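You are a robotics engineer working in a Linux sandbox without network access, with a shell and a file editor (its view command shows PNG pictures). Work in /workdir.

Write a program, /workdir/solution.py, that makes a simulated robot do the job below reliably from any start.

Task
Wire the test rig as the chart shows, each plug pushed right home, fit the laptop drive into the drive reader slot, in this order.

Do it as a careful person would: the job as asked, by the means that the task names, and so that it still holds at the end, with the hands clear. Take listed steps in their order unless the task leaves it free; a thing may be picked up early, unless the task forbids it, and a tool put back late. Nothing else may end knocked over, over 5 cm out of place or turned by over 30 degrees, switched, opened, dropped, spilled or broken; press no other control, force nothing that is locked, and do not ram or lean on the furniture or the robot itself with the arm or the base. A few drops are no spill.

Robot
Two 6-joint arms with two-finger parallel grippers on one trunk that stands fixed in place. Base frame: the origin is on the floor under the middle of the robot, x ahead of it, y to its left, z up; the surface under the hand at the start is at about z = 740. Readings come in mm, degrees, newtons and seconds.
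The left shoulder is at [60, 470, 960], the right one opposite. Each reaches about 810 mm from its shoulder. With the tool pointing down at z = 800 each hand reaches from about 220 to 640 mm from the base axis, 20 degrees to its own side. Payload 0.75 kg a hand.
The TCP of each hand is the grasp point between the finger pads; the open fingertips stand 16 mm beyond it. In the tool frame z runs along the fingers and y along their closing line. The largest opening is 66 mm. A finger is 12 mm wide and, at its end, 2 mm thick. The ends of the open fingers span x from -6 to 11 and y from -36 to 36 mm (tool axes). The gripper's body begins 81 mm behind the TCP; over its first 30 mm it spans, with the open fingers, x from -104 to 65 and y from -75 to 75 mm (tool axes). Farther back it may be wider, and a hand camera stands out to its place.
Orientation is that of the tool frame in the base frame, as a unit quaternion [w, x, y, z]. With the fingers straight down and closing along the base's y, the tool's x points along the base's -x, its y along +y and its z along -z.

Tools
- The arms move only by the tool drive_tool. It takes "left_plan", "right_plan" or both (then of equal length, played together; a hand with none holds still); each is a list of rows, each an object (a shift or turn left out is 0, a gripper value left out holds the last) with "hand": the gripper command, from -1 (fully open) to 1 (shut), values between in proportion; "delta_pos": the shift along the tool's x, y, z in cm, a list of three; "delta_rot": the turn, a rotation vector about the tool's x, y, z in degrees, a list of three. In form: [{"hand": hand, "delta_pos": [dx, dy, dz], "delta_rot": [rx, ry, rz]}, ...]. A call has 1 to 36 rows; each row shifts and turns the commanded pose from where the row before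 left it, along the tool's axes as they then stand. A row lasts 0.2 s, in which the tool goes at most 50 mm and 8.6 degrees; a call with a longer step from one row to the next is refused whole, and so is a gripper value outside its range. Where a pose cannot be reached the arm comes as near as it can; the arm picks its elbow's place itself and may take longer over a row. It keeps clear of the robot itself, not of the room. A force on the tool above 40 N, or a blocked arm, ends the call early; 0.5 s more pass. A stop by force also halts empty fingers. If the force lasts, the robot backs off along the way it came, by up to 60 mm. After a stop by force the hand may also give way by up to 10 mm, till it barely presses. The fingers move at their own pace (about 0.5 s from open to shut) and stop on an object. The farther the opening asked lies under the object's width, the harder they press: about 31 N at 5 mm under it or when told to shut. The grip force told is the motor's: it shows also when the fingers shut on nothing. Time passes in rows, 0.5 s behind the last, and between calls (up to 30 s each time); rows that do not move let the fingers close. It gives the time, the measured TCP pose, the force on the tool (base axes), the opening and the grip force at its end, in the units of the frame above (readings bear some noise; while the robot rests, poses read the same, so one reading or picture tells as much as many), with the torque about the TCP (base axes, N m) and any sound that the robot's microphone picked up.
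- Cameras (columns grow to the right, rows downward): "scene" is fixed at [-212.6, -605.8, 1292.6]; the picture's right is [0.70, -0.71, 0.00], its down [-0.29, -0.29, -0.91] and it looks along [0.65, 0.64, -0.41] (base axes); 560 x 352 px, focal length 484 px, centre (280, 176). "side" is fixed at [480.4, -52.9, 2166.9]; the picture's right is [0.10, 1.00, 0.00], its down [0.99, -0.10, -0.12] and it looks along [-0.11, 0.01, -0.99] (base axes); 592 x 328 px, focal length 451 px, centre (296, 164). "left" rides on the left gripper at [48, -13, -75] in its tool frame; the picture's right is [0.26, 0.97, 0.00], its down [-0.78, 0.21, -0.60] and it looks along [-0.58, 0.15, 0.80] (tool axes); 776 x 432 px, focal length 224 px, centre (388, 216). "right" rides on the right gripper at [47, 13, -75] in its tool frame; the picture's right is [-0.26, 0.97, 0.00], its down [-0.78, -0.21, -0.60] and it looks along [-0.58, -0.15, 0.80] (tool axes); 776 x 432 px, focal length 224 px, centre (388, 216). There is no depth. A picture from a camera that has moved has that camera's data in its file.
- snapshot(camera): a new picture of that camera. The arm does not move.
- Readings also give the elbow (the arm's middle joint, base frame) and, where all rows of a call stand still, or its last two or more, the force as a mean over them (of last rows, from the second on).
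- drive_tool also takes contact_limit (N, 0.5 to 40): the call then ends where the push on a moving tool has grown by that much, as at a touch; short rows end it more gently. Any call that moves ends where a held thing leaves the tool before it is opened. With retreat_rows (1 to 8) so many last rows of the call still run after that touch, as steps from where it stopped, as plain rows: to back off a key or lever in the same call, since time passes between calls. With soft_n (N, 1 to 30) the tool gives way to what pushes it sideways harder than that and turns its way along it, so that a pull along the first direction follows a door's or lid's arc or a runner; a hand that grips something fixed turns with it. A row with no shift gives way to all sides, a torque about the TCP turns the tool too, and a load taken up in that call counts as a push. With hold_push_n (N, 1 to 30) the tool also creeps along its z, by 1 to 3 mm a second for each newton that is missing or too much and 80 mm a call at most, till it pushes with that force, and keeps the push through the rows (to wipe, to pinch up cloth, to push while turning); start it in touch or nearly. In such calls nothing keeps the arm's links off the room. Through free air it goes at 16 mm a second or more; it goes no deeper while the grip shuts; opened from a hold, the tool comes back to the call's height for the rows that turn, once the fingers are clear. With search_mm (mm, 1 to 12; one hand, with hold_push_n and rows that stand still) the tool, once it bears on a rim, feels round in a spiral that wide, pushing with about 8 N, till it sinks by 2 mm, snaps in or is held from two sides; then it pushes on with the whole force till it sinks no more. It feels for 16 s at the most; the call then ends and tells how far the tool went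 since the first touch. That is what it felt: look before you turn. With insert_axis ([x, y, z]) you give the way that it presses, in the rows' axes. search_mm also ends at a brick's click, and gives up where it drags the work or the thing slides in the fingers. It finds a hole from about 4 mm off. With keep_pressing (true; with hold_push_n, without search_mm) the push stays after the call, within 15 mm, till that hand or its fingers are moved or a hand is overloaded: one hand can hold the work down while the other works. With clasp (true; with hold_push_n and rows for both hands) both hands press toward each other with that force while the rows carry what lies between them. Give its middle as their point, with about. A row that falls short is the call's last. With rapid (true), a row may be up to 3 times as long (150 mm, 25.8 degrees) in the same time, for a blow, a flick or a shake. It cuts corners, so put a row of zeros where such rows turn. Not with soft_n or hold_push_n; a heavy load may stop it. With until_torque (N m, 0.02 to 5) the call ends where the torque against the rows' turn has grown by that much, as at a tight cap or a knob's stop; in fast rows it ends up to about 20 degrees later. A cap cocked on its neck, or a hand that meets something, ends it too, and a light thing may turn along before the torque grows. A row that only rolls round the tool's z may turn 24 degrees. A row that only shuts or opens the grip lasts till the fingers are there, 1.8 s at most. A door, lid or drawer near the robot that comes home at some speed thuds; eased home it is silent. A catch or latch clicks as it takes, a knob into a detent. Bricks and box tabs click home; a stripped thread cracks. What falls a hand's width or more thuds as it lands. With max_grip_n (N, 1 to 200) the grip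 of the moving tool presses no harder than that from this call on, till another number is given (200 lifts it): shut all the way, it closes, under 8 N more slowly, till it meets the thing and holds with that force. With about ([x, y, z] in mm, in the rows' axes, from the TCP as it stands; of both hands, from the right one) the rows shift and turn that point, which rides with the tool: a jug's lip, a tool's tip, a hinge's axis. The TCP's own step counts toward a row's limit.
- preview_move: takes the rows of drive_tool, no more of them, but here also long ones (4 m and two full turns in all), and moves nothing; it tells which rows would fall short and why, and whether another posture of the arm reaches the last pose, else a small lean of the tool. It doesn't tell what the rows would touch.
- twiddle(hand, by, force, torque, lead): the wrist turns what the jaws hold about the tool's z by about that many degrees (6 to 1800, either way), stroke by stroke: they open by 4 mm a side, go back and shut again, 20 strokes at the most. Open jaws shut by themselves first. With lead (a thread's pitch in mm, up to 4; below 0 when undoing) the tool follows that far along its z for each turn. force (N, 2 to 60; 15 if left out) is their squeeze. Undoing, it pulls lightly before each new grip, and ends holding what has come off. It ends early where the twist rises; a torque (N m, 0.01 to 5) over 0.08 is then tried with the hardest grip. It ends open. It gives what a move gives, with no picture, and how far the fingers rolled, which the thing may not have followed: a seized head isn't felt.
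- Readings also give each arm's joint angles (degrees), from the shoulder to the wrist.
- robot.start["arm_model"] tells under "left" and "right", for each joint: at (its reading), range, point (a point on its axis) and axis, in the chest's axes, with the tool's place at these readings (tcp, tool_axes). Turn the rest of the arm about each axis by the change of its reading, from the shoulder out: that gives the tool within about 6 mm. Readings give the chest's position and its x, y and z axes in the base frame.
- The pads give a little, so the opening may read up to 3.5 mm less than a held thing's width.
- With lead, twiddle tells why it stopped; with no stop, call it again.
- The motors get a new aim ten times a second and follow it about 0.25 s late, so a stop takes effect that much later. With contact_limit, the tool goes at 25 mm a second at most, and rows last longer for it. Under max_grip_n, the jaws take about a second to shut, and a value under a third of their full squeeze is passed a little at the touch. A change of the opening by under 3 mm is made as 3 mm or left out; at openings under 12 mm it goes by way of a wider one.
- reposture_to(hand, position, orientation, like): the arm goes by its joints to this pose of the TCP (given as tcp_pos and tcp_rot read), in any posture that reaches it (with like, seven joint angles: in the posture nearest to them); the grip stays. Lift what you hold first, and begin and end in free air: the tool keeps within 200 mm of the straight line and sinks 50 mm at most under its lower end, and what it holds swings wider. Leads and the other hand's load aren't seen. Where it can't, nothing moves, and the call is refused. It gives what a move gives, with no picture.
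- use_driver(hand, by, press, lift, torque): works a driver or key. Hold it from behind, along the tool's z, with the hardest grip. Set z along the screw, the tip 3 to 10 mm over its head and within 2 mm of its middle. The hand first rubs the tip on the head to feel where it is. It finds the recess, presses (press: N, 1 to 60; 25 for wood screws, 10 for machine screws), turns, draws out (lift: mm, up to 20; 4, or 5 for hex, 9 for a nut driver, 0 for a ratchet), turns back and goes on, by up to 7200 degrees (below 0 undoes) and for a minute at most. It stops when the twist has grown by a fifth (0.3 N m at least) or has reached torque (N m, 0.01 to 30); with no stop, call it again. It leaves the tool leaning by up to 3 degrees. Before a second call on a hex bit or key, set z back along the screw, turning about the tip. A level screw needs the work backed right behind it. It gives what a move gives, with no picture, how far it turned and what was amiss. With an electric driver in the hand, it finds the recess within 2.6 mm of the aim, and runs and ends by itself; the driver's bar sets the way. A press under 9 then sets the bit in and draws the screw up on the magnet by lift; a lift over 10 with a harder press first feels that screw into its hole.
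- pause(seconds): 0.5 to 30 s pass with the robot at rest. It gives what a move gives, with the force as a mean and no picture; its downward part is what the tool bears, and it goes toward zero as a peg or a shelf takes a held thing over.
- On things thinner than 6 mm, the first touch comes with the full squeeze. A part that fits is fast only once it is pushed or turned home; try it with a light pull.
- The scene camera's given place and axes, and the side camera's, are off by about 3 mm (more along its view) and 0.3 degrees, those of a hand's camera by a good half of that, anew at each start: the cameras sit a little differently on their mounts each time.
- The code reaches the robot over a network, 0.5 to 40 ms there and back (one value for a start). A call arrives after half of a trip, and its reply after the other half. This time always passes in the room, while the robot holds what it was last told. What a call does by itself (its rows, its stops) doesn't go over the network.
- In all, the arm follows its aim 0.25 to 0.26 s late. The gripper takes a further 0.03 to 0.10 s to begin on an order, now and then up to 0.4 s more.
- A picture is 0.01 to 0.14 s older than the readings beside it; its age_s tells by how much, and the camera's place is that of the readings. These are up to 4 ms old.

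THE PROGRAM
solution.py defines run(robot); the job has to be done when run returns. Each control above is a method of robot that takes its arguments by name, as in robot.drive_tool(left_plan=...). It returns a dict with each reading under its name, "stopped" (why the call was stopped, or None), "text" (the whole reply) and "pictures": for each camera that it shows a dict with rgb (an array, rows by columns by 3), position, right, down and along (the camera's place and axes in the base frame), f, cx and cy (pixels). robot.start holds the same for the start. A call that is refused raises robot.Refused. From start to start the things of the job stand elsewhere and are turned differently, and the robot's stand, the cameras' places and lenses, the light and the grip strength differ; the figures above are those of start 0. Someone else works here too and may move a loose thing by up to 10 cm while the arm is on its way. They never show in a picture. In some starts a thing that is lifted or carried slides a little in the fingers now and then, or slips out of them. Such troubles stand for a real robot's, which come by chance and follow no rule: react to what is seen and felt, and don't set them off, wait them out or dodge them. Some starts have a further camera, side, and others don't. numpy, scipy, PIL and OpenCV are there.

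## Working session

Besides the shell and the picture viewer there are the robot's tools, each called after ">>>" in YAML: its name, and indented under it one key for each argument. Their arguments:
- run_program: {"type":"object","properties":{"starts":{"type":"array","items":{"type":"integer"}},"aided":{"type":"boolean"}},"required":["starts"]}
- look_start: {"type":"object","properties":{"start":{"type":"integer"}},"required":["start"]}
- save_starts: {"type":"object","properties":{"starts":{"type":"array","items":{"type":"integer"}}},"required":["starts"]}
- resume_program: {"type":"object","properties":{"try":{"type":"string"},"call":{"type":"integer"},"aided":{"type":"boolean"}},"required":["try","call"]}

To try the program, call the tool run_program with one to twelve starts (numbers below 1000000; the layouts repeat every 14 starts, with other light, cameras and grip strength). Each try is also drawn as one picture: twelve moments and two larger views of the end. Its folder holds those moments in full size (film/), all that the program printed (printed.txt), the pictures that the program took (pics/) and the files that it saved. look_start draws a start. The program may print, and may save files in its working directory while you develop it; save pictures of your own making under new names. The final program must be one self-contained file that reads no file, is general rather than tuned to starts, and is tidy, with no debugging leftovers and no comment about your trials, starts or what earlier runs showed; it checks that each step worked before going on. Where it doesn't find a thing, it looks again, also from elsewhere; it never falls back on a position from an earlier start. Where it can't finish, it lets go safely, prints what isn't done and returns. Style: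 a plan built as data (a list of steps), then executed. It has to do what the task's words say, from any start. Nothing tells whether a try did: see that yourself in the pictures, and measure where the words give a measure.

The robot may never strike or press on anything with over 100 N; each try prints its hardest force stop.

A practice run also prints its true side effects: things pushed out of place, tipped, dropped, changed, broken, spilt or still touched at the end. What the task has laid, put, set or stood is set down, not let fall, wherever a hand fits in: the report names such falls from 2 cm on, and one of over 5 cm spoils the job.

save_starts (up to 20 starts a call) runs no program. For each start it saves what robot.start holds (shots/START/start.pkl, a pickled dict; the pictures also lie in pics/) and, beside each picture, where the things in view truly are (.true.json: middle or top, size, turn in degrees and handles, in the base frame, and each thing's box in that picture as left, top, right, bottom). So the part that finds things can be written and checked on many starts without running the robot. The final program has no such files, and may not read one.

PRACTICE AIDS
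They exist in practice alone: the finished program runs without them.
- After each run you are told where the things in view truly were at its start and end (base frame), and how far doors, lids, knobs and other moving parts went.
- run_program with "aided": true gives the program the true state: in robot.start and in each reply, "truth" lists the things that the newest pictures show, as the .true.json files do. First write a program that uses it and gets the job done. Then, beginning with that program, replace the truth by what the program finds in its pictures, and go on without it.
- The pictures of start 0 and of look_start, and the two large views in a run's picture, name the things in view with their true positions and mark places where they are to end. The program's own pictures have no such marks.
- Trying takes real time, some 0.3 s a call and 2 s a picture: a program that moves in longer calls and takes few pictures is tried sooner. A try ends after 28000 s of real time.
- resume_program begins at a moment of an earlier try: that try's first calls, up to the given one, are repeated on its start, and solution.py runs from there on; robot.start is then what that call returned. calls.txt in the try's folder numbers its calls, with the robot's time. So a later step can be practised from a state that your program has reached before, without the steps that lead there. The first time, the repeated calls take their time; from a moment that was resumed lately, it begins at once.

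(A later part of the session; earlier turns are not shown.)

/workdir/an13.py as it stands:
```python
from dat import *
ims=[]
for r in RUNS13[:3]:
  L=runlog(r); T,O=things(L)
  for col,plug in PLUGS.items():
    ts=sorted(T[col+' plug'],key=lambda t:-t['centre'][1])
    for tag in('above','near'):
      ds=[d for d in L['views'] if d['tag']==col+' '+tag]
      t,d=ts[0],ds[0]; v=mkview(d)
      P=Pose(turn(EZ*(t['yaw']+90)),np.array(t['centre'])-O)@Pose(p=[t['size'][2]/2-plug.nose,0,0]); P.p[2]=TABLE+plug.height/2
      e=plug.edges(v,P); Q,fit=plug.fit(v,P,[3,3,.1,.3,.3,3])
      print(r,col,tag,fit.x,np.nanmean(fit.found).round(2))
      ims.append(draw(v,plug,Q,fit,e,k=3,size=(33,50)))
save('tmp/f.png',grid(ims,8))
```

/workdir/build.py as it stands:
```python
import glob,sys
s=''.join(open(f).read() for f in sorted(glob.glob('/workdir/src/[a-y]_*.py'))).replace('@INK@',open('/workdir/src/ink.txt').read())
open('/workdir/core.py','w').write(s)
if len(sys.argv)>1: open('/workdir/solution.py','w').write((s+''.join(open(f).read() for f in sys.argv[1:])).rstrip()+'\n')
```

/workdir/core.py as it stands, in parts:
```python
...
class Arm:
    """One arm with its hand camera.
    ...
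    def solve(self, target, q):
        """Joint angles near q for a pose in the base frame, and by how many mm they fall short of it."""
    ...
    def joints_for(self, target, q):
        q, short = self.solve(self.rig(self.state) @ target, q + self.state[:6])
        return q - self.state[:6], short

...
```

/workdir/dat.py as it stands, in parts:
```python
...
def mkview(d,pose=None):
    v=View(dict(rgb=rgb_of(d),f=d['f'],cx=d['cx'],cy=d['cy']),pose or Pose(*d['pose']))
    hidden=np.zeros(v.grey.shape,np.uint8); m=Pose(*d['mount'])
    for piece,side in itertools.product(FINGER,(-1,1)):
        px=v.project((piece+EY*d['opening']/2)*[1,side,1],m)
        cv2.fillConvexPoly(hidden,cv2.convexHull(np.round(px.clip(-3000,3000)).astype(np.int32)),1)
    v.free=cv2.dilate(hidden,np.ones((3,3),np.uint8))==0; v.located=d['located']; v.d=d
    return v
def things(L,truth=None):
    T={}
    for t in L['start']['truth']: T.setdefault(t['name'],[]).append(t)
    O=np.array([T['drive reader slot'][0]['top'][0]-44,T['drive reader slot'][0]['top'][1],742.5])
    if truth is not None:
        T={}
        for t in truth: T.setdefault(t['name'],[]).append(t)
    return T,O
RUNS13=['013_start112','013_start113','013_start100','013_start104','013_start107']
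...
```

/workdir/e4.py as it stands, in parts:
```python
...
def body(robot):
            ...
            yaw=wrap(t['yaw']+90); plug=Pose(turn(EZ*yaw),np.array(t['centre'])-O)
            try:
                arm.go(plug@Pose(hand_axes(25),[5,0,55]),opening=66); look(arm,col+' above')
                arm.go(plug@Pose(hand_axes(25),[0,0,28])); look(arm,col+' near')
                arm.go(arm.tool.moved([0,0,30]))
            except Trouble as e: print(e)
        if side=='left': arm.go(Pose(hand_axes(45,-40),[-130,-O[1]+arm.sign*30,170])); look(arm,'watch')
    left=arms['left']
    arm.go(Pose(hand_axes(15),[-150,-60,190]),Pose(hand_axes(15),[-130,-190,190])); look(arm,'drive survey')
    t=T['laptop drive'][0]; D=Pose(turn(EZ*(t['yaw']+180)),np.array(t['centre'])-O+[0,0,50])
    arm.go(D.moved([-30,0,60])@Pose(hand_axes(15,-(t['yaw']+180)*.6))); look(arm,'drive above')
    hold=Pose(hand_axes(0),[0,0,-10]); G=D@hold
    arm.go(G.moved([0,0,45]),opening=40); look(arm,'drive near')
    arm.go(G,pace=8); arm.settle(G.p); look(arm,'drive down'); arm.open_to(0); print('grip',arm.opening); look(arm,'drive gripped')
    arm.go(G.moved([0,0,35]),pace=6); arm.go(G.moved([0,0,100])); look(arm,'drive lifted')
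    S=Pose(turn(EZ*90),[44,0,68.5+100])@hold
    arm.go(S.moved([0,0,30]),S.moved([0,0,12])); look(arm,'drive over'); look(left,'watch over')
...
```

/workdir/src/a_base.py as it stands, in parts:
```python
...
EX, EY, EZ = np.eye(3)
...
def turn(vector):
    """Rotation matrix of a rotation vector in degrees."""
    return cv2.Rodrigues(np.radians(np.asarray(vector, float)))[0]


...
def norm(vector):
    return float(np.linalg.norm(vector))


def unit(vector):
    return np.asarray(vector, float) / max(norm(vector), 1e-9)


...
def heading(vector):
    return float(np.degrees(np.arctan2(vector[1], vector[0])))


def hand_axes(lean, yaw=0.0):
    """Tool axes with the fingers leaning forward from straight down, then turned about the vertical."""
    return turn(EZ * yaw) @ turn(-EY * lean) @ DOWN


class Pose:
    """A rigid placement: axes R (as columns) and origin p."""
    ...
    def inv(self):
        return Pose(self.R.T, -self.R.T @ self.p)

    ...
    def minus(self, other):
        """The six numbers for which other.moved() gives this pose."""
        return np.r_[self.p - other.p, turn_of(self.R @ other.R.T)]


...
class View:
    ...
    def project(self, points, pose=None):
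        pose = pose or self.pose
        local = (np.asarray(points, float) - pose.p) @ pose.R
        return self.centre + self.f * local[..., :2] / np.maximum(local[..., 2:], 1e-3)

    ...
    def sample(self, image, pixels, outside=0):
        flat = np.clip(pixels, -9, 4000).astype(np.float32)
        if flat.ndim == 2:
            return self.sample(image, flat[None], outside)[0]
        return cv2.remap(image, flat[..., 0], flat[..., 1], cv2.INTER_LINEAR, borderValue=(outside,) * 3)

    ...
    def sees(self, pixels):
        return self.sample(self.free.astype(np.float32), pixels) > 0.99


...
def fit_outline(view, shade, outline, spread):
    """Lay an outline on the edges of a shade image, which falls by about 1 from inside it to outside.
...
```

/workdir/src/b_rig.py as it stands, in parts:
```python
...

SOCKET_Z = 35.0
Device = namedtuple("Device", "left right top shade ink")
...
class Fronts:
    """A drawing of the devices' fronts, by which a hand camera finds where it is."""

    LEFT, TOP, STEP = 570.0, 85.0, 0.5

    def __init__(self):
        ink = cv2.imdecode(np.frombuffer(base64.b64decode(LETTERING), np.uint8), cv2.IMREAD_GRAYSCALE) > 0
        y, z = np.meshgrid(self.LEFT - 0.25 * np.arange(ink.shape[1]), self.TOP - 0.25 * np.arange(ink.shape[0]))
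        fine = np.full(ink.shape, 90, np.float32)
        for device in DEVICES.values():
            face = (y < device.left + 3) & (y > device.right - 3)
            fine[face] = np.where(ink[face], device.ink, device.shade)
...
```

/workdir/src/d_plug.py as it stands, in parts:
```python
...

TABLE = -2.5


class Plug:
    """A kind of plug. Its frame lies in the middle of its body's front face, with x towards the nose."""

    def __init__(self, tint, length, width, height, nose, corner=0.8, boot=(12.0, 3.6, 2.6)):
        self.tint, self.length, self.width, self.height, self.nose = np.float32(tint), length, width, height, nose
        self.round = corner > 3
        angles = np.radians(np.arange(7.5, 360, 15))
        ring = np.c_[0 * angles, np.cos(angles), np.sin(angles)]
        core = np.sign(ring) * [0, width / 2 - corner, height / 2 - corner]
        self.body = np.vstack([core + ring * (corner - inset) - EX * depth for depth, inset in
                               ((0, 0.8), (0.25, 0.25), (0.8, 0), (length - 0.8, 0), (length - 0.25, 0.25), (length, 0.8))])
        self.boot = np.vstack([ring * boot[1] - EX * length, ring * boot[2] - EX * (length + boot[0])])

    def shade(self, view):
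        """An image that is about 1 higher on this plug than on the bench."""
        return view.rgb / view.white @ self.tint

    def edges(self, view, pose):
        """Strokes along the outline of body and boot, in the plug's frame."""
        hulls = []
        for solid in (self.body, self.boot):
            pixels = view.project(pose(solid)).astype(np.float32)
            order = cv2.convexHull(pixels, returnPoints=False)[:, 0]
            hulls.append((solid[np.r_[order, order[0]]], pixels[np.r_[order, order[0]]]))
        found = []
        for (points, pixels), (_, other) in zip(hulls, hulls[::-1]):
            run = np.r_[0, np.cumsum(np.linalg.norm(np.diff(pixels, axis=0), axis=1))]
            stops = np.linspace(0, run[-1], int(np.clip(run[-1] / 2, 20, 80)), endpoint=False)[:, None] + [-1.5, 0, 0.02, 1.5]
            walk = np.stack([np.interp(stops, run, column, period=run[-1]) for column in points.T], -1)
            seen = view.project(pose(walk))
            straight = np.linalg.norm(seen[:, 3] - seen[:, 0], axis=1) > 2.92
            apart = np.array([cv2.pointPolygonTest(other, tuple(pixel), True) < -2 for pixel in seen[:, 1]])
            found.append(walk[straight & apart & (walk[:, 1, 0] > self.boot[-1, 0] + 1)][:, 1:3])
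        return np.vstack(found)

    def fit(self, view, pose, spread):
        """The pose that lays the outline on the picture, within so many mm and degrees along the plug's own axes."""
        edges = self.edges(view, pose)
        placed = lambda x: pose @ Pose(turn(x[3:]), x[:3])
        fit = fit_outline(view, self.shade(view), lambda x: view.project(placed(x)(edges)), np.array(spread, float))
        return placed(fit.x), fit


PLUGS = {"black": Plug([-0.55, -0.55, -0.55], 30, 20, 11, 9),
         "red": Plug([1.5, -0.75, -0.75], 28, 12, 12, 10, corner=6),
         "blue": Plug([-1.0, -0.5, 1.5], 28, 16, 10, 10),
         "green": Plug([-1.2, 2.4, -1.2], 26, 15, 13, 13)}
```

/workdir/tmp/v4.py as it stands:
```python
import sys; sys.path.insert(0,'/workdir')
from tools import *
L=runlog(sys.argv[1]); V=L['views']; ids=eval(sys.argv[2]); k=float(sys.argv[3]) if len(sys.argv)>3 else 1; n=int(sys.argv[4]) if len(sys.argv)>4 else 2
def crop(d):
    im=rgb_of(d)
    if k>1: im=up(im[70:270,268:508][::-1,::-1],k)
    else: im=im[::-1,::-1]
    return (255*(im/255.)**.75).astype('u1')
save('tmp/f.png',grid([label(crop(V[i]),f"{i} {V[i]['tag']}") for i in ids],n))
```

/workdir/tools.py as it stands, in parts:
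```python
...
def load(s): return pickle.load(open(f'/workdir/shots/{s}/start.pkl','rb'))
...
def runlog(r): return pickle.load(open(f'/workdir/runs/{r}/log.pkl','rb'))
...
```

View /workdir/tmp/f.png

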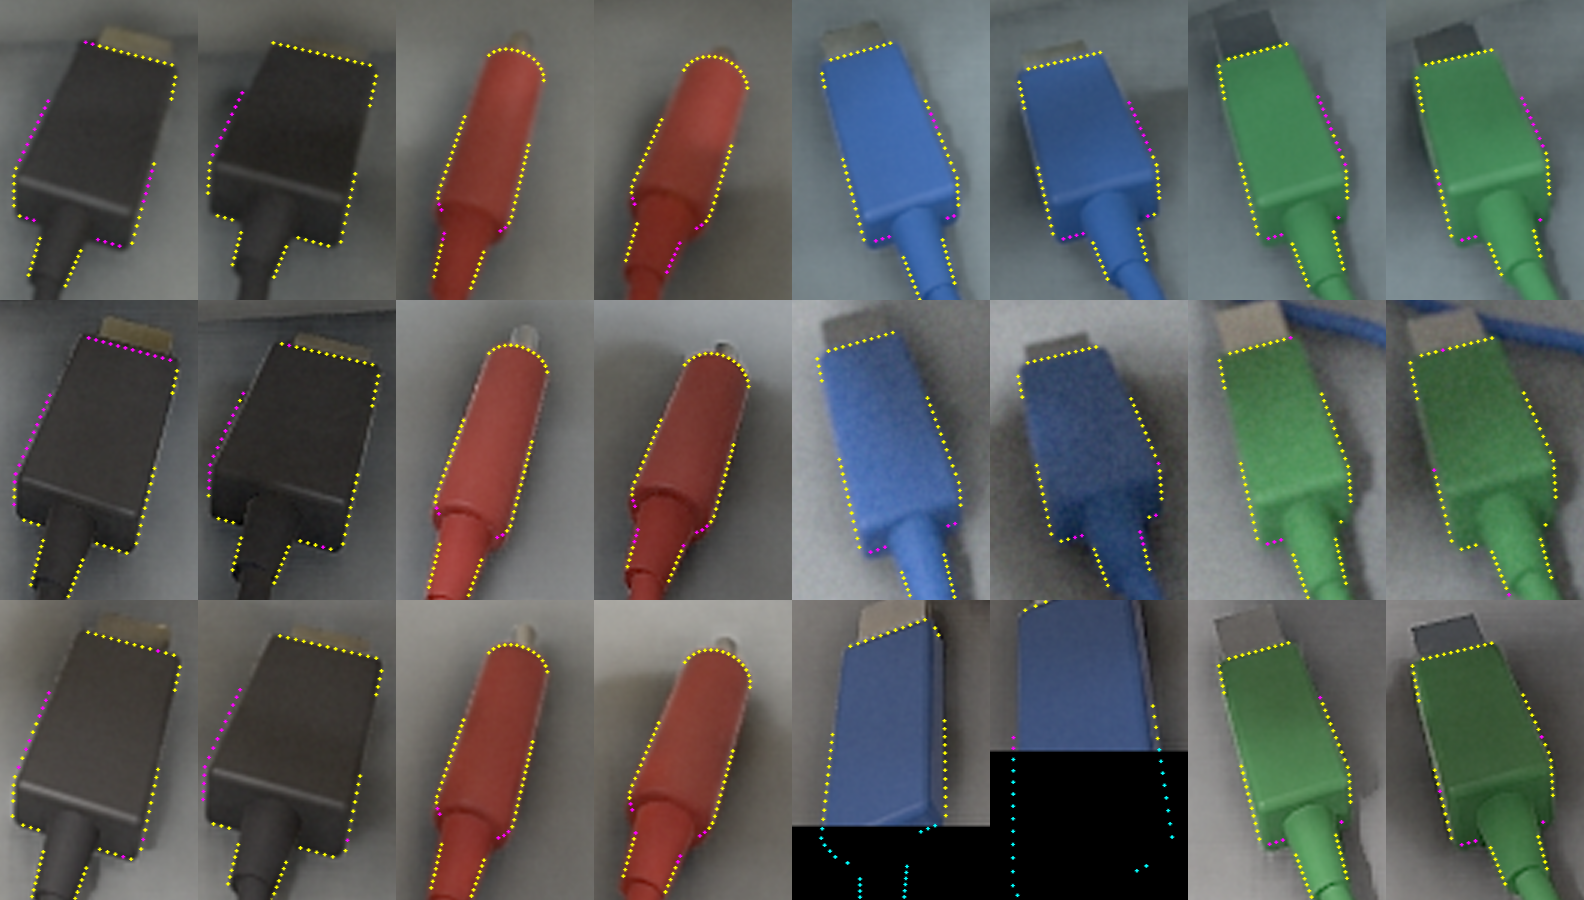

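```bash
cd /workdir; python - <<'E'
s=open('/workdir/src/d_plug.py').read()
s=s.replace("straight = np.linalg.norm(seen[:, 3] - seen[:, 0], axis=1) > 2.92","steps = np.diff(seen @ [1, 1j], axis=1)\n            straight = np.abs(np.angle(steps[:, 2] / steps[:, 0])) < 0.4")
open('/workdir/src/d_plug.py','w').write(s)
E
python build.py
cat > an14.py <<'E'
from dat import *
for col,plug in PLUGS.items():
  Z=[];Dm=[];XY=[]
  for r in RUNS13:
    L=runlog(r); T,O=things(L)
    for t in T[col+' plug']:
      P=Pose(turn(EZ*(t['yaw']+90)),np.array(t['centre'])-O)@Pose(p=[t['size'][2]/2-plug.nose,0,0]); P.p[2]=TABLE+plug.height/2
      H=np.zeros((6,6)); g=np.zeros(6); n=0; sp=np.array([3,3,3,.3,.3,3.])
      for d in L['views']:
        if not d['located'] or d['tag'].startswith(('drive','watch')): continue
        dist=norm(d['pose'][1]-P.p)
        if dist>260: continue
        v=mkview(d); px=v.project(P(plug.body))
        if not v.sees(px).all(): continue
        e=plug.edges(v,P)
        # dims as extra parameters
        def out(x):
            q=e.copy(); body=q[:,0,0]>-plug.length-.01
            q[body]*=[1+x[6]/plug.length,1+x[7]/plug.width,1]
            q[~body]=(q[~body]-[x[6],0,0])*[1,1+x[8]/3,1+x[8]/3]
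            return v.project((P@Pose(turn(x[3:6]),x[:3]))(q))
        if dist<150:
            f=fit_outline(v,plug.shade(v),out,np.array([3,3,.05,.3,.3,3,1.5,1.5,.5]))
            if np.nanmean(f.found)>.8: Dm.append(f.x[6:]); XY.append(f.x[[0,1,5]])
        Q,f=plug.fit(v,P,sp)
        if np.nanmean(f.found)<.7: continue
        ray=P.R.T@unit(P.p-v.pose.p); C=f.cover.copy(); C[:3,:3]+=np.outer(ray,ray)*100+np.eye(3)*(dist*.002)**2
        W=np.linalg.inv(C); H+=W; g+=W@f.x; n+=1
      if n>=3: Z.append(np.r_[np.linalg.solve(H,g)[:3],np.sqrt(np.linalg.inv(H)[2,2])])
  Z=np.array(Z); print(col,'z',Z[:,2],'sd',Z[:,3].mean().round(2),'mean',np.median(Z,0)); print('  dims',np.median(Dm,0),np.std(Dm,0),len(Dm),'xy',np.median(XY,0),np.std(XY,0))
E
python an14.py
```

```text
black z [ 0.07 -0.07 -1.06 -0.45  4.1  -0.04 -0.68 -0.62 -0.31] sd 0.5 mean [-2.87 -0.45 -0.31  0.42]
  dims [ 0.96 -0.92  0.01] [0.31 0.27 0.07] 24 xy [-1.67 -0.35  0.08] [0.67 0.73 0.3 ]
red z [-0.17 -0.52 -0.17 -0.57 -0.55 -0.67 -0.36 -0.52 -0.52 -0.67] sd 0.27 mean [-0.5  -0.3  -0.52  0.27]
  dims [ 2.07 -0.29  0.08] [0.18 0.09 0.04] 23 xy [-0.75 -0.18 -0.09] [0.37 0.39 0.15]
blue z [ 0.72 -0.79 -0.82 -0.53  0.48  0.05 -2.72 -0.25] sd 0.48 mean [-1.6   0.21 -0.39  0.38]
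  dims [ 1.16 -0.67  0.03] [0.23 0.46 0.18] 27 xy [-0.9   0.16  0.11] [0.38 0.6  0.31]
green z [-0.49 -0.88 -0.86 -0.78 -0.95 -1.08 -0.99 -0.69 -1.18] sd 0.39 mean [-1.58  0.11 -0.88  0.34]
  dims [ 0.9  -0.66  0.04] [0.32 0.24 0.04] 26 xy [-1.91 -0.17 -0.28] [0.65 0.84 0.44]
```

```bash
cd /workdir; python - <<'E'
s=open('/workdir/src/d_plug.py').read()
s=s.replace("TABLE = -2.5","TABLE = -3.0")
s=s[:s.index('PLUGS = {')]+'''PLUGS = {"black": Plug([-0.55, -0.55, -0.55], 31, 19.3, 11, 9),
         "red": Plug([1.5, -0.75, -0.75], 30, 11.7, 11.7, 10, corner=5.85),
         "blue": Plug([-1.0, -0.5, 1.5], 29, 15.4, 10, 10),
         "green": Plug([-1.2, 2.4, -1.2], 27, 14.4, 13, 13)}

'''
open('/workdir/src/d_plug.py','w').write(s)
E
python build.py; python an14.py; python an13.py >/dev/null
```

```text
black z [ 0.43  0.28 -0.01  0.11  0.39  0.22 -0.06  0.01  0.22] sd 0.33 mean [-1.65 -0.39  0.22  0.32]
  dims [ 0.24 -0.12  0.03] [0.2  0.23 0.04] 24 xy [-1.16 -0.34  0.09] [0.65 0.68 0.29]
red z [0.54 0.25 0.64 0.24 0.2  0.22 0.33 0.21 0.29 0.04] sd 0.29 mean [-0.35 -0.27  0.24  0.28]
  dims [0.45 0.16 0.11] [0.15 0.12 0.03] 23 xy [ 0.03 -0.3  -0.16] [0.38 0.29 0.17]
blue z [-0.07 -0.24 -0.27  0.13 -0.36 -0.34 -0.27  0.1 ] sd 0.28 mean [-0.46  0.25 -0.26  0.29]
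  dims [0.3  0.01 0.05] [0.21 0.45 0.2 ] 27 xy [-0.47  0.15  0.11] [0.36 0.51 0.31]
green z [-0.05 -0.28 -0.08 -0.13 -0.35 -0.17 -0.5  -0.39 -0.41 -0.2 ] sd 0.34 mean [-1.52  0.   -0.24  0.28]
  dims [0.14 0.03 0.06] [0.31 0.21 0.04] 26 xy [-1.43 -0.07 -0.29] [0.63 0.72 0.44]
```

View /workdir/tmp/f.png

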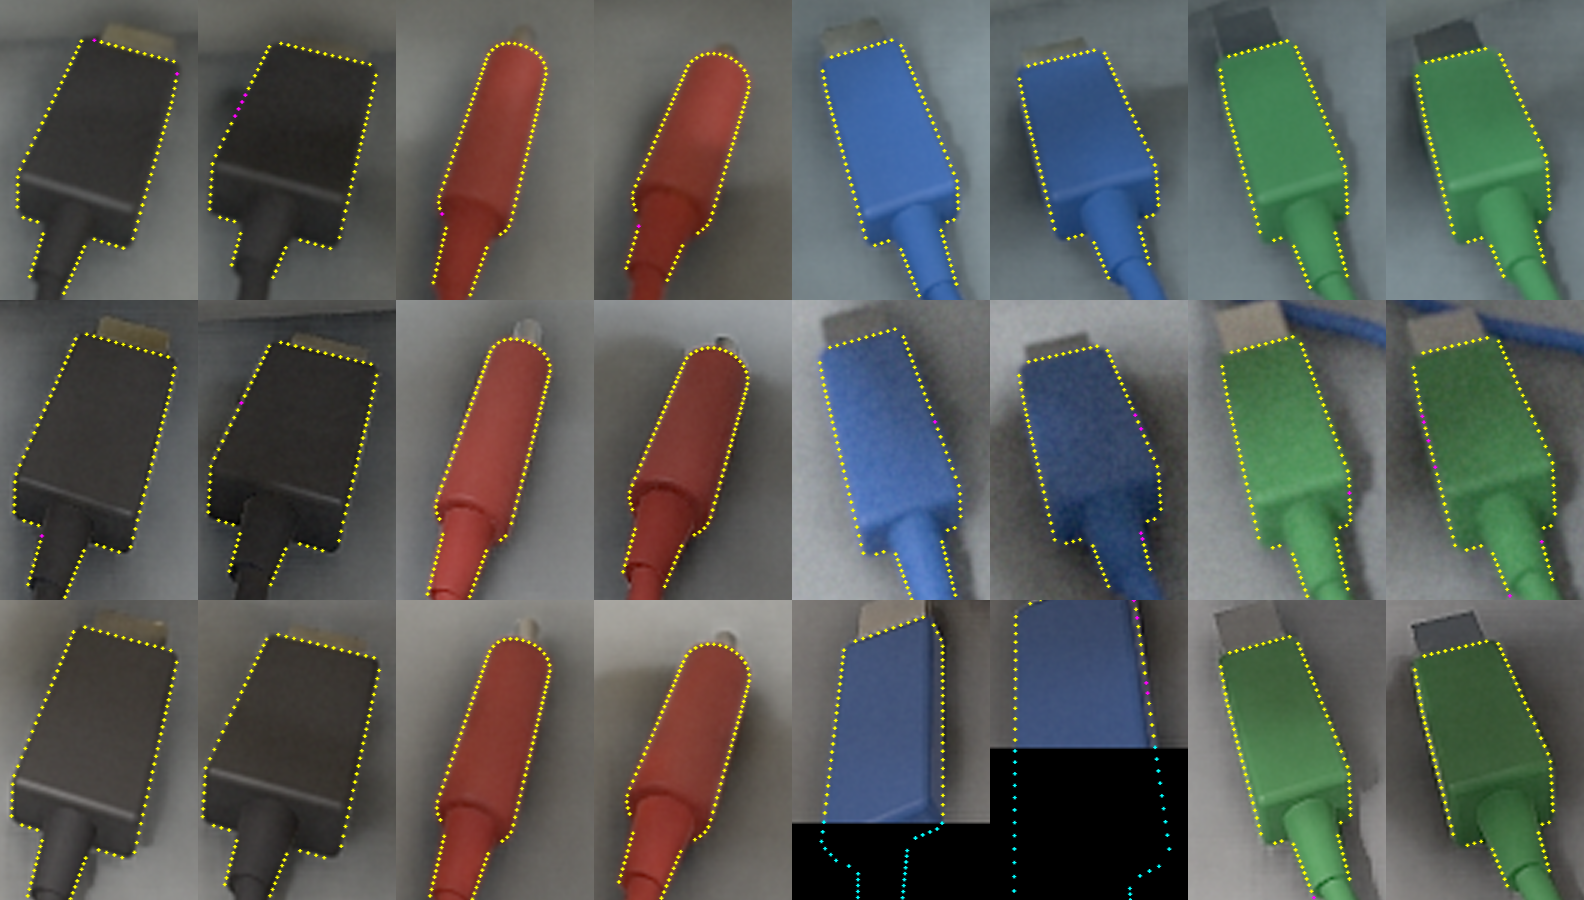

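```bash
cd /workdir; python - <<'E'
import re
s=open('/workdir/src/b_rig.py').read()
s=s.replace("SOCKET_Z = 35.0","SOCKET_Z = 38.0").replace("570.0, 85.0, 0.5","570.0, 88.0, 0.5")
s=re.sub(r"Device\((-?\d+), (-?\d+), (\d+),",lambda m:f"Device({m[1]}, {m[2]}, {int(m[3])+3},",s)
open('/workdir/src/b_rig.py','w').write(s)
s=open('/workdir/src/d_plug.py').read()
s=s.replace("TABLE = -3.0\n\n\n","").replace("boot=(12.0, 3.6, 2.6)","boot=(10.5, 3.65, 2.8)")
s=s.replace('''

PLUGS = {''','''
    def mask(self, view):
        """For each pixel, from 0 to 1, whether it has this lead's colour."""
        light = view.rgb / view.white
        if self.tint.sum() < -1:
            return np.clip((0.5 - light.max(2)) / 0.15, 0, 1) * np.clip(3 - 10 * np.ptp(light, axis=2) / 0.5, 0, 1)
        return np.clip(light @ self.tint / (light.mean(2) + 0.1) / 0.4 - 0.9, 0, 1)

    def find(self, view):
        """The poses of the plugs of this kind that the picture shows lying on the bench, with their quality."""
        mask, cell = self.mask(view) * view.free, 1.5
        spots = np.stack(np.meshgrid(np.arange(-230, 12, cell), np.arange(-330, 650, cell), [0], indexing="ij"), -1)[:, :, 0]
        spots = spots[:, np.abs(spots[0, :, 1] - view.pose.p[1]) < 300]
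        plan = np.minimum(*(view.sample(mask, view.project(spots + EZ * (self.height / 2 + k))) for k in (-2, 2)))
        offsets = (np.arange(-22, 23)[:, None] + 1j * np.arange(-22, 23)) * cell
        yaws, scores = np.arange(0, 360, 10), []
        for yaw in yaws:
            local = offsets * np.exp(-1j * np.radians(yaw))
            along, across = local.real, np.abs(local.imag)
            beyond = np.maximum(np.abs(along) - self.length / 2, across - self.width / 2)
            body, boot = beyond < -1, (along < 0) & (beyond > 0) & (beyond < 10) & (across < 2)
            around = (beyond > 3) & (beyond < 8) & ((along > 0) | (across > 6))
            scores.append(cv2.filter2D(plan, -1, 0.85 * body / body.sum() + 0.15 * boot / boot.sum() - around / around.sum()))
        best, found = np.max(scores, 0), []
        for _ in range(8):
            peak = np.unravel_index(np.argmax(best), best.shape)
            if best[peak] < 0.55:
                break
            yaw = yaws[np.argmax([score[peak] for score in scores])]
            best[np.linalg.norm(spots - spots[peak], axis=2) < 15] = 0
            tries = []
            for way in (yaw, yaw + 180):
                pose = Pose(turn(EZ * way), spots[peak] + EZ * self.height / 2) @ Pose(p=EX * self.length / 2)
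                tries.append(self.measure(view, pose, (3, 2, 0.3, 1, 1, 7)))
            found.append(max(tries, key=lambda sight: sight.quality))
        return [sight for sight in found if sight.quality > 0.6]


PLUGS = {''')
s=s.replace('''        return placed(fit.x), fit
''','''        return placed(fit.x), fit

    def measure(self, view, pose, spread):
        pose, fit = self.fit(view, pose, spread)
        seen = ~np.isnan(fit.found)
        return Sight(pose, np.nansum(fit.found) / max(seen.sum(), 0.6 * len(seen), 12), fit.cover)
''').replace("class Plug:",'Sight = namedtuple("Sight", "pose quality cover")\n\n\nclass Plug:')
open('/workdir/src/d_plug.py','w').write(s)
s=open('/workdir/dat.py').read()
s=s.replace("742.5","739.7")
s+='''
_runlog=runlog
def runlog(r):
    L=_runlog(r)
    if int(r[:3])<=15:
        for d in L['views']:
            for k in('pose','tool','raw'):
                if k in d: d[k]=(d[k][0],d[k][1]+[0,0,3])
    return L
'''
open('/workdir/dat.py','w').write(s)
E
python build.py
cat > an15.py <<'E'
from dat import *; import time
for r in RUNS13:
  L=runlog(r); T,O=things(L)
  for i,d in enumerate(L['views']):
    if d['tag'] not in('survey','cal','drive survey','watch'): continue
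    v=mkview(d); out=[]; t0=time.time()
    for col,plug in PLUGS.items():
        S=plug.find(v); used=set()
        for t in T[col+' plug']:
            P=Pose(turn(EZ*(t['yaw']+90)),np.array(t['centre'])-O)@Pose(p=[t['size'][2]/2-plug.nose,0,0]); P.p[2]=plug.height/2
            vis=v.sees(v.project(P(plug.body))).mean(); dist=norm(P.p-v.pose.p)
            m=[k for k,s in enumerate(S) if norm(s.pose.p-P.p)<6 and norm(s.pose.minus(P)[3:])<12]; used|=set(m)
            if m: out.append('%s%.2f'%(col[:3],S[m[0]].quality))
            elif vis>.9 and abs(P.p[1]-v.pose.p[1])<280: out.append('MISS-%s(%d)'%(col,dist))
        out+=['FALSE-%s%s %d %.2f'%(col,s.pose.p[:2].round(),heading(s.pose.R[:,0]),s.quality) for k,s in enumerate(S) if k not in used]
    print(r[4:],i,d['tag'],' '.join(out),'%.1fs'%(time.time()-t0))
E
python an15.py
cat > an16.py <<'E'
from dat import *
L=runlog('013_start112')
class R: start=L['start']
for side in('left','right'):
    a=Arm(R,side); a.state[12:15]=[497,-195,740]
    print(side,a.limits.tolist())
    for lean in (10,25):
      print('lean',lean)
      for x in(-130,-70,-20):
        row=[]
        for y in (np.arange(360,-121,-60) if side=='left' else np.arange(120,-361,-60)):
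            ok=[]
            for yaw in range(-150,151,15):
                q=np.array([52,42,87,-45,37,87.]); 
                for yy in np.linspace(0,yaw,4): q,sh=a.joints_for(Pose(hand_axes(lean,yy),[x,y+195,18]),q)
                if sh<1: ok.append(yaw)
            row.append('%d:%s'%(y,(min(ok),max(ok)) if ok else None))
        print('  x',x,' '.join(row))
E
python an16.py
```

```text
start112 1 cal bla0.99 0.6s
start112 2 cal bla0.95 bla0.96 red1.00 red1.00 blu0.85 0.7s
start112 3 survey bla1.00 bla1.00 FALSE-black[-52. 425.] -22 0.61 red1.00 red1.00 0.7s
start112 4 survey bla1.00 bla1.00 red1.00 red1.00 FALSE-red[-73. 362.] 152 0.62 blu0.95 blu1.00 gre1.00 0.8s
start112 13 watch blu1.00 blu1.00 gre0.95 0.6s
start112 15 cal gre0.96 0.7s
start112 16 cal blu0.80 blu1.00 gre1.00 gre1.00 0.7s
start112 17 survey MISS-black(397) FALSE-black[ -50. -152.] 166 0.63 MISS-red(349) red1.00 blu1.00 blu1.00 gre0.79 gre1.00 0.9s
start112 18 survey FALSE-black[ -50. -152.] 167 0.64 blu1.00 blu1.00 FALSE-blue[-49.  67.] 174 0.76 gre0.91 gre1.00 FALSE-green[-58. -73.] 170 0.82 1.0s
start112 27 drive survey blu1.00 blu1.00 FALSE-blue[-61. -20.] 176 0.70 gre1.00 gre1.00 FALSE-green[-60. -72.] 171 0.71 0.8s
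start113 1 cal  0.5s
start113 2 cal MISS-black(249) MISS-black(179) 0.5s
start113 3 survey bla1.00 bla1.00 red1.00 red1.00 blu0.95 0.7s
start113 4 survey MISS-black(346) red1.00 red1.00 FALSE-red[-81. 279.] 14 0.70 blu1.00 blu1.00 gre1.00 0.8s
start113 13 watch red1.00 FALSE-red[-113.  271.] -166 0.86 blu1.00 0.6s
start113 15 cal blu0.86 0.5s
start113 16 cal blu0.98 blu0.97 0.7s
start113 17 survey red1.00 blu1.00 blu1.00 FALSE-blue[-28.  44.] 23 0.61 gre1.00 gre0.98 FALSE-green[-98.  25.] -3 0.61 0.9s
start113 18 survey blu0.90 gre0.75 gre1.00 1.1s
start113 27 drive survey blu0.98 blu0.97 gre0.91 0.9s
start100 1 cal MISS-black(236) bla1.00 FALSE-black[-35. 444.] 7 0.64 0.5s
start100 2 cal bla0.86 bla0.91 red1.00 red1.00 FALSE-red[-63. 309.] 26 0.65 0.7s
start100 3 survey MISS-black(303) bla1.00 FALSE-black[-64. 440.] -174 0.61 red1.00 red1.00 FALSE-red[-49. 207.] -140 0.66 blu1.00 FALSE-blue[-90. 211.] 16 0.64 0.8s
start100 4 survey bla0.85 red1.00 red1.00 FALSE-red[-203.  365.] -89 0.64 blu1.00 blu1.00 gre1.00 0.8s
start100 13 watch red1.00 blu1.00 gre1.00 0.6s
start100 15 cal gre1.00 0.7s
start100 16 cal red1.00 blu1.00 gre1.00 gre1.00 0.7s
start100 17 survey MISS-red(322) blu1.00 blu0.97 gre1.00 gre1.00 FALSE-green[-57. -91.] -174 0.65 1.0s
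start100 18 survey FALSE-black[ -53. -150.] 178 0.64 FALSE-black[ -35. -239.] -62 0.67 red1.00 FALSE-red[-33. 222.] -153 0.64 blu1.00 blu1.00 FALSE-blue[-116.  206.] -166 0.74 gre1.00 gre1.00 FALSE-green[-41. -89.] -170 0.67 1.0s
start100 27 drive survey blu1.00 gre1.00 gre0.76 0.9s
start104 1 cal  0.5s
start104 2 cal MISS-black(254) bla1.00 FALSE-black[-105.  469.] -160 0.84 red1.00 red1.00 FALSE-red[-26. 268.] 178 0.68 FALSE-red[-31. 176.] 177 0.64 blu0.79 0.8s
start104 3 survey bla0.96 bla1.00 FALSE-black[-48. 392.] 20 0.66 red1.00 red1.00 blu1.00 blu1.00 0.9s
start104 4 survey MISS-black(352) bla1.00 red1.00 FALSE-red[-203.  363.] -89 0.66 FALSE-red[-45. 177.] 176 0.67 FALSE-red[-25. 268.] 179 0.67 blu1.00 blu0.89 gre1.00 gre0.92 0.9s
start104 13 watch red1.00 red1.00 FALSE-red[-26. 268.] 177 0.65 blu1.00 blu0.98 FALSE-blue[-84. 224.] 160 0.62 FALSE-blue[-100.  132.] 160 0.65 gre1.00 0.8s
start104 15 cal  0.6s
start104 16 cal red1.00 red1.00 FALSE-red[-11. 267.] -1 0.71 FALSE-red[-29. 176.] 178 0.70 gre0.96 gre0.98 0.8s
start104 17 survey MISS-black(377) red1.00 FALSE-red[-39. 269.] 177 0.76 blu0.90 blu1.00 FALSE-blue[-68. 217.] 166 0.63 gre1.00 gre1.00 FALSE-green[-65. -43.] 16 0.61 1.1s
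start104 18 survey red1.00 blu1.00 blu1.00 FALSE-blue[-85. 126.] -19 0.64 gre0.91 gre1.00 1.1s
start104 25 drive survey FALSE-black[ -69. -131.] 69 0.74 FALSE-black[-100. -214.] -109 0.73 gre1.00 gre1.00 0.8s
start107 1 cal FALSE-black[-22. 405.] 117 0.63 0.5s
start107 2 cal MISS-black(226) bla0.96 red1.00 0.6s
start107 3 survey bla1.00 bla1.00 FALSE-black[-44. 382.] -150 0.65 red1.00 red1.00 0.7s
start107 4 survey bla1.00 FALSE-black[-36. 387.] -150 0.89 red1.00 red1.00 FALSE-red[-41. 152.] 0 0.64 FALSE-red[-54. 151.] -179 0.61 blu1.00 blu1.00 0.8s
start107 11 watch bla0.70 red1.00 red1.00 FALSE-red[-56. 243.] -179 0.62 blu1.00 FALSE-blue[-92. 100.] -173 0.66 0.7s
start107 13 cal blu1.00 gre1.00 0.7s
start107 14 cal red1.00 red1.00 FALSE-red[-68. 243.] -179 0.95 FALSE-red[-55. 152.] -179 0.65 blu1.00 blu0.96 MISS-green(293) FALSE-green[-77. -98.] -142 0.92 0.9s
start107 15 survey bla0.85 red1.00 red1.00 blu1.00 blu1.00 gre1.00 gre1.00 1.0s
start107 16 survey FALSE-black[ -34. -316.] -137 0.84 FALSE-black[ -21. -303.] 46 0.78 red1.00 red1.00 blu1.00 blu1.00 FALSE-blue[-62. 105.] 15 0.61 gre1.00 gre1.00 1.1s
start107 25 drive survey blu1.00 blu1.00 FALSE-blue[-91.  97.] -164 0.66 FALSE-blue[-53.  12.] -164 0.61 gre0.94 gre1.00 FALSE-green[-72. -94.] -146 0.84 0.9s
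left [[-175.0, 175.0], [-104.0, 70.0], [2.0, 178.0], [-175.0, 175.0], [-105.0, 126.0], [-175.0, 175.0]]
lean 10
  x -130 360:(-150, 135) 300:(-150, 135) 240:(-150, 120) 180:(-150, 120) 120:(-150, 120) 60:(-150, 105) 0:(-150, 90) -60:(-105, -15) -120:None
  x -70 360:(-150, 150) 300:(-150, 135) 240:(-150, 135) 180:(-150, 120) 120:(-150, 120) 60:(-150, 120) 0:(-120, 15) -60:None -120:None
  x -20 360:(-150, 150) 300:(-150, 135) 240:(-150, 135) 180:(-150, 135) 120:(-150, 120) 60:(-135, 45) 0:None -60:None -120:None
lean 25
  x -130 360:(-150, 135) 300:(-150, 135) 240:(-150, 120) 180:(-150, 120) 120:(-150, 120) 60:(-150, 90) 0:(-150, 45) -60:(-120, 0) -120:None
  x -70 360:(-150, 150) 300:(-150, 135) 240:(-150, 135) 180:(-150, 120) 120:(-150, 105) 60:(-150, 60) 0:(-120, 15) -60:(-90, -15) -120:None
  x -20 360:(-150, 150) 300:(-150, 135) 240:(-150, 135) 180:(-150, 120) 120:(-150, 75) 60:(-120, 30) 0:(-105, 0) -60:None -120:None
right [[-175.0, 175.0], [-104.0, 70.0], [2.0, 178.0], [-175.0, 175.0], [-105.0, 126.0], [-175.0, 175.0]]
lean 10
  x -130 120:None 60:(15, 105) 0:(-90, 150) -60:(-105, 150) -120:(-120, 150) -180:(-120, 150) -240:(-120, 150) -300:(-135, 150) -360:(-135, 150)
  x -70 120:None 60:None 0:(-15, 120) -60:(-120, 150) -120:(-120, 150) -180:(-120, 150) -240:(-135, 150) -300:(-135, 150) -360:(-150, 150)
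  x -20 120:None 60:None 0:None -60:(-45, 135) -120:(-120, 150) -180:(-135, 150) -240:(-135, 150) -300:(-135, 150) -360:(-150, 150)
lean 25
  x -130 120:None 60:(0, 120) 0:(-45, 150) -60:(-90, 150) -120:(-120, 150) -180:(-120, 150) -240:(-120, 150) -300:(-135, 150) -360:(-135, 150)
  x -70 120:None 60:(15, 90) 0:(-15, 120) -60:(-60, 150) -120:(-105, 150) -180:(-120, 150) -240:(-135, 150) -300:(-135, 150) -360:(-150, 150)
  x -20 120:None 60:None 0:(0, 105) -60:(-30, 120) -120:(-75, 150) -180:(-120, 150) -240:(-135, 150) -300:(-135, 150) -360:(-150, 150)
```

```bash
cd /workdir; ls shots | tr '\n' ' '; cat > an17.py <<'E'
from dat import *
import glob,json
for s in range(14):
    T={}
    for f in glob.glob(f'shots/{s}/pics/*.true.json'):
        J=json.load(open(f)); J=J if isinstance(J,list) else J.get('things',J)
        for t in J:
            key=(t['name'],tuple(t.get('centre',t.get('top',[0]))))
            T[key]=t
    slot=[t for t in T.values() if t['name']=='drive reader slot']
    if not slot: print(s,'no slot'); continue
    O=np.array([slot[0]['top'][0]-44,slot[0]['top'][1],740])
    o=[]
    for col in PLUGS:
        ts=sorted([t for t in T.values() if t['name']==col+' plug'],key=lambda t:-t['centre'][1])
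        o.append(col[:3]+' '+' '.join('(%d,%d)'%tuple(np.array(t['centre'])[:2]-O[:2]) for t in ts)+' %d'%(ts[0]['yaw']+90))
    t=[t for t in T.values() if t['name']=='laptop drive']
    print(s,O[:2],' | '.join(o),'| drive',[(np.array(t['centre'])[:2]-O[:2],t['yaw']+90) for t in t])
E
python an17.py
cat > an16.py <<'E'
from dat import *
L=runlog('013_start112')
class R: start=L['start']
a=Arm(R,'left'); a.state[12:15]=[497,-195,740]
for lean in (15,25,35,45):
    row=[]
    for y in np.arange(100,-101,-20):
        q=np.array([52,42,87,-45,37,87.]); q,sh=a.joints_for(Pose(hand_axes(lean),[-14,y+195,50]),q)
        row.append('%d:%s'%(y,'%d'%q[2] if sh<1 else '--'))
    print(lean,' '.join(row))
E
python an16.py
```

```text
0 1 10 11 12 13 2 3 4 5 6 7 8 9 0 [ 497. -195.] bla (-22,513) (-58,428) -23 | red (-51,351) (-94,270) -28 | blu (-40,66) (-51,-20) -4 | gre (-31,16) (-50,-74) -10 | drive [(array([ -49., -187.]), -13.0)]
1 [ 498. -295.] bla (-34,549) (-78,468) -28 | red (-111,366) (-89,277) 14 | blu (-71,125) (-33,41) 24 | gre (-102,26) (-105,-66) -2 | drive [(array([ -97., -217.]), -52.0)]
2 [ 497. -195.] bla (-49,535) (-39,443) 6 | red (-70,305) (-28,223) 27 | blu (-95,210) (-72,121) 14 | gre (-52,2) (-33,-88) 12 | drive [(array([ -43., -186.]), 0.0)]
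3 [ 497. -195.] bla (-67,438) (-26,355) 26 | red (-140,353) (-118,265) 14 | blu (-88,202) (-95,110) -5 | gre (-92,6) (-117,-83) -16 | drive [(array([ -42., -180.]), -50.0)]
4 [ 497. -195.] bla (-86,514) (-104,424) -11 | red (-69,337) (-72,245) -2 | blu (-58,173) (-53,81) 3 | gre (-62,-17) (-109,-96) -30 | drive [(array([ -62., -210.]), -36.0)]
5 [ 498. -195.] bla (-45,444) (-30,353) 9 | red (-108,352) (-136,265) -18 | blu (-87,196) (-81,105) 4 | gre (-118,40) (-77,-42) 27 | drive [(array([ -77., -203.]), -35.0)]
6 [ 497. -195.] bla (-88,474) (-56,388) 20 | red (-19,268) (-23,176) -2 | blu (-58,215) (-89,129) -19 | gre (-99,43) (-70,-44) 18 | drive [(array([ -69., -176.]), -21.0)]
7 [ 498. -195.] bla (-105,477) (-56,399) 32 | red (-112,325) (-137,237) -16 | blu (-58,184) (-40,93) 11 | gre (-23,-48) (-54,-135) -20 | drive [(array([ -68., -209.]), -72.0)]
8 [ 497. -195.] bla (-61,543) (-84,454) -14 | red (-78,307) (-64,216) 9 | blu (-78,148) (-98,32) 14 | gre (-40,8) (-106,-77) -27 | drive [(array([ -97., -195.]), -54.0)]
9 [ 498. -245.] bla (-67,475) (-23,394) 29 | red (-49,244) (-48,152) 1 | blu (-70,103) (-45,14) 15 | gre (-112,-11) (-64,-90) 32 | drive [(array([ -98., -189.]), -42.0)]
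10 [ 497. -195.] bla (-28,462) (-57,375) -19 | red (-101,330) (-89,238) 7 | blu (-24,196) (-30,105) -3 | gre (-117,45) (-132,-46) -9 | drive [(array([ -60., -185.]), -7.0)]
11 [ 497. -195.] bla (-138,498) (-92,419) 29 | red (-54,369) (-80,280) -17 | blu (-20,152) (-62,70) -27 | gre (-43,-29) (-26,-119) 11 | drive [(array([ -91., -199.]), -28.0)]
12 [ 497. -195.] bla (-91,538) (-69,449) 14 | red (-142,350) (-97,266) 22 | blu (-72,208) (-101,120) -26 | gre (-63,4) (-82,-87) -12 | drive [(array([ -83., -179.]), -48.0)]
13 [ 497. -195.] bla (-22,517) (-65,436) -28 | red (-65,346) (-35,259) 19 | blu (-55,201) (-93,115) -24 | gre (-20,23) (-57,-61) -26 | drive [(array([ -59., -207.]), -55.0)]
15 100:71 80:65 60:59 40:51 20:42 0:-- -20:-- -40:-- -60:-- -80:-- -100:--
25 100:79 80:74 60:68 40:61 20:54 0:45 -20:-- -40:-- -60:-- -80:-- -100:--
35 100:85 80:80 60:75 40:69 20:62 0:54 -20:45 -40:-- -60:-- -80:-- -100:--
45 100:90 80:85 60:80 40:74 20:68 0:61 -20:52 -40:42 -60:-- -80:-- -100:--
```

```bash
cd /workdir; python tmp/v4.py 012_start3 "[20,21,42,51,59,60]" 1 2
```

```text
(no output)
```

View /workdir/tmp/f.png

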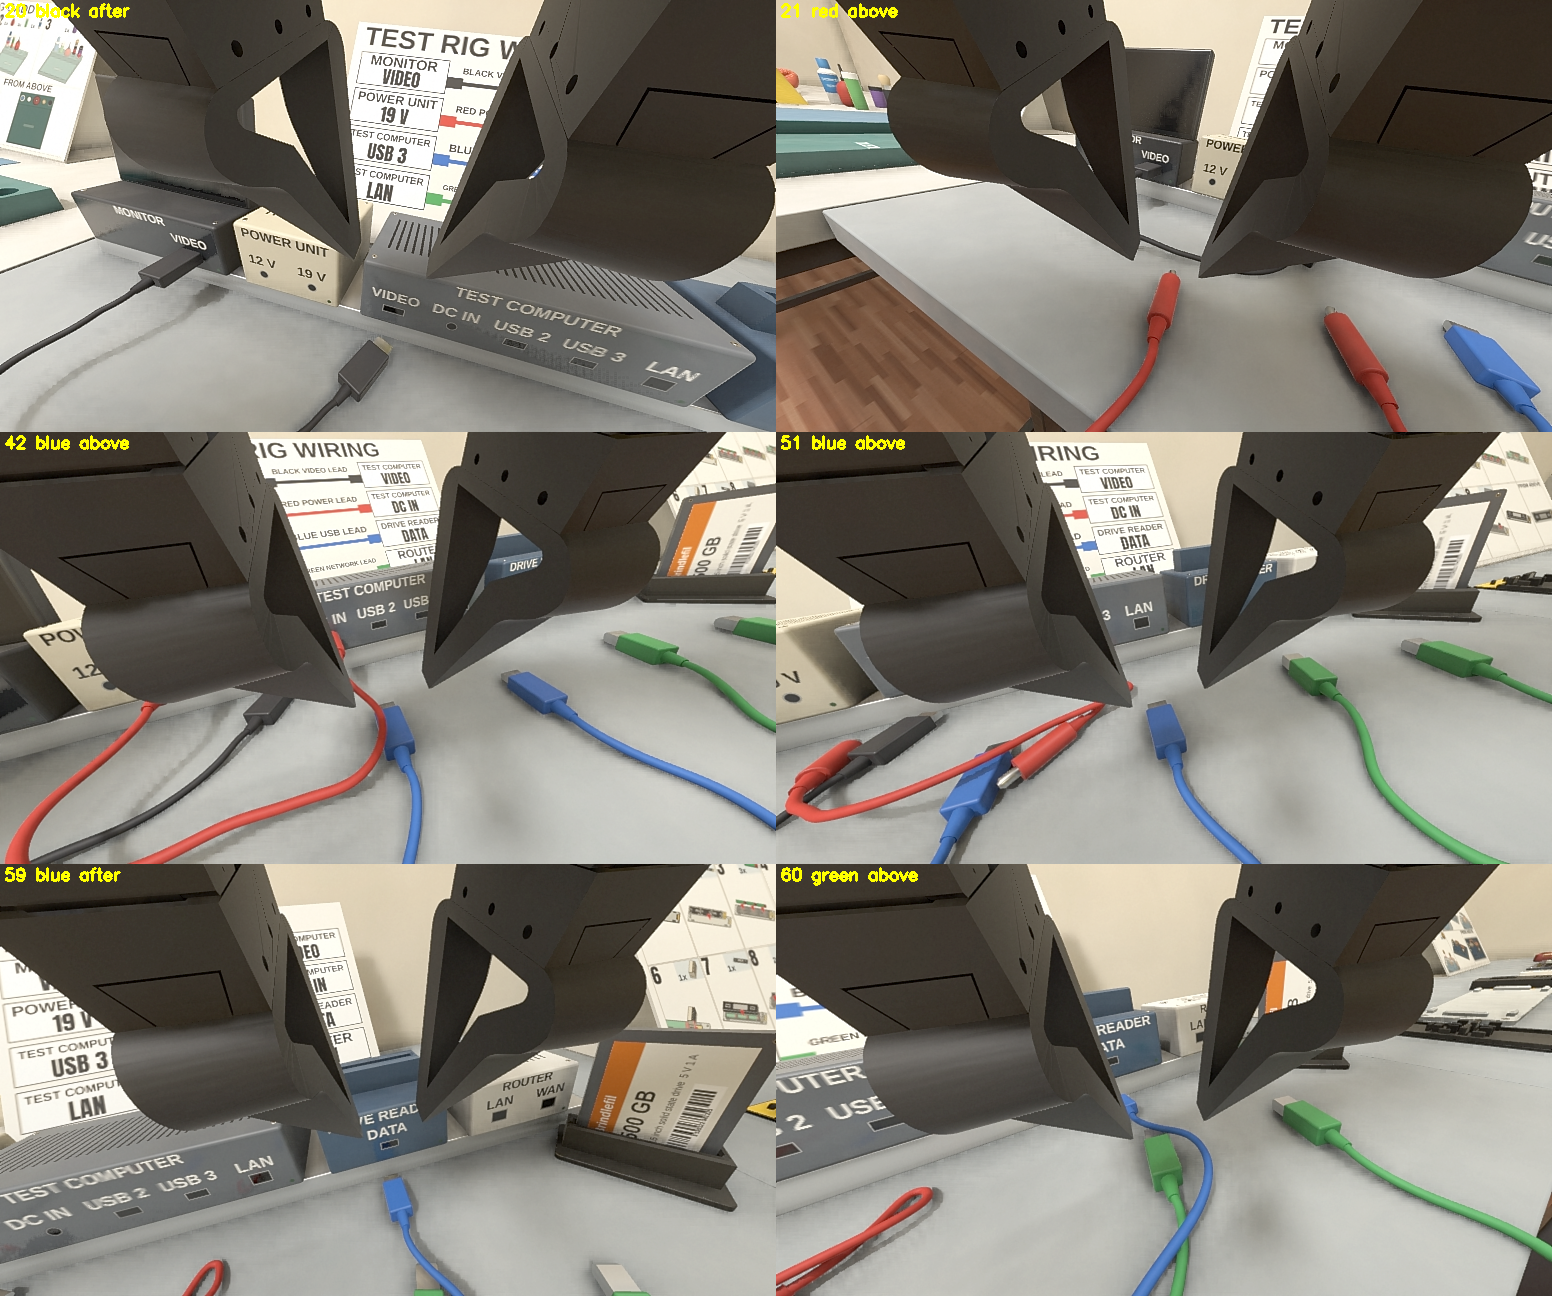

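```bash
cd /workdir; ls runs/012_start3/film runs/013_start104/film | head -40; python - <<'E'
from tools import *
import glob
a=sorted(glob.glob('runs/012_start3/film/*'))
print([(f[-20:],cv2.imread(f).shape) for f in a if f.endswith(('png','jpg'))])
E
```

```text
runs/012_start3/film:
00_0s.png
01_21s.png
02_38s.png
03_58s.png
04_86s.png
05_110s.png
06_131s.png
07_146s.png
08_174s.png
09_218s.png
10_256s.png
11_295s.png

runs/013_start104/film:
00_0s.png
01_14s.png
02_27s.png
03_34s.png
04_47s.png
05_61s.png
06_72s.png
07_86s.png
08_97s.png
09_103s.png
10_116s.png
11_123s.png
[('tart3/film/00_0s.png', (400, 640, 3)), ('art3/film/01_21s.png', (400, 640, 3)), ('art3/film/02_38s.png', (400, 640, 3)), ('art3/film/03_58s.png', (400, 640, 3)), ('art3/film/04_86s.png', (400, 640, 3)), ('rt3/film/05_110s.png', (400, 640, 3)), ('rt3/film/06_131s.png', (400, 640, 3)), ('rt3/film/07_146s.png', (400, 640, 3)), ('rt3/film/08_174s.png', (400, 640, 3)), ('rt3/film/09_218s.png', (400, 640, 3)), ('rt3/film/10_256s.png', (400, 640, 3)), ('rt3/film/11_295s.png', (400, 640, 3))]
```

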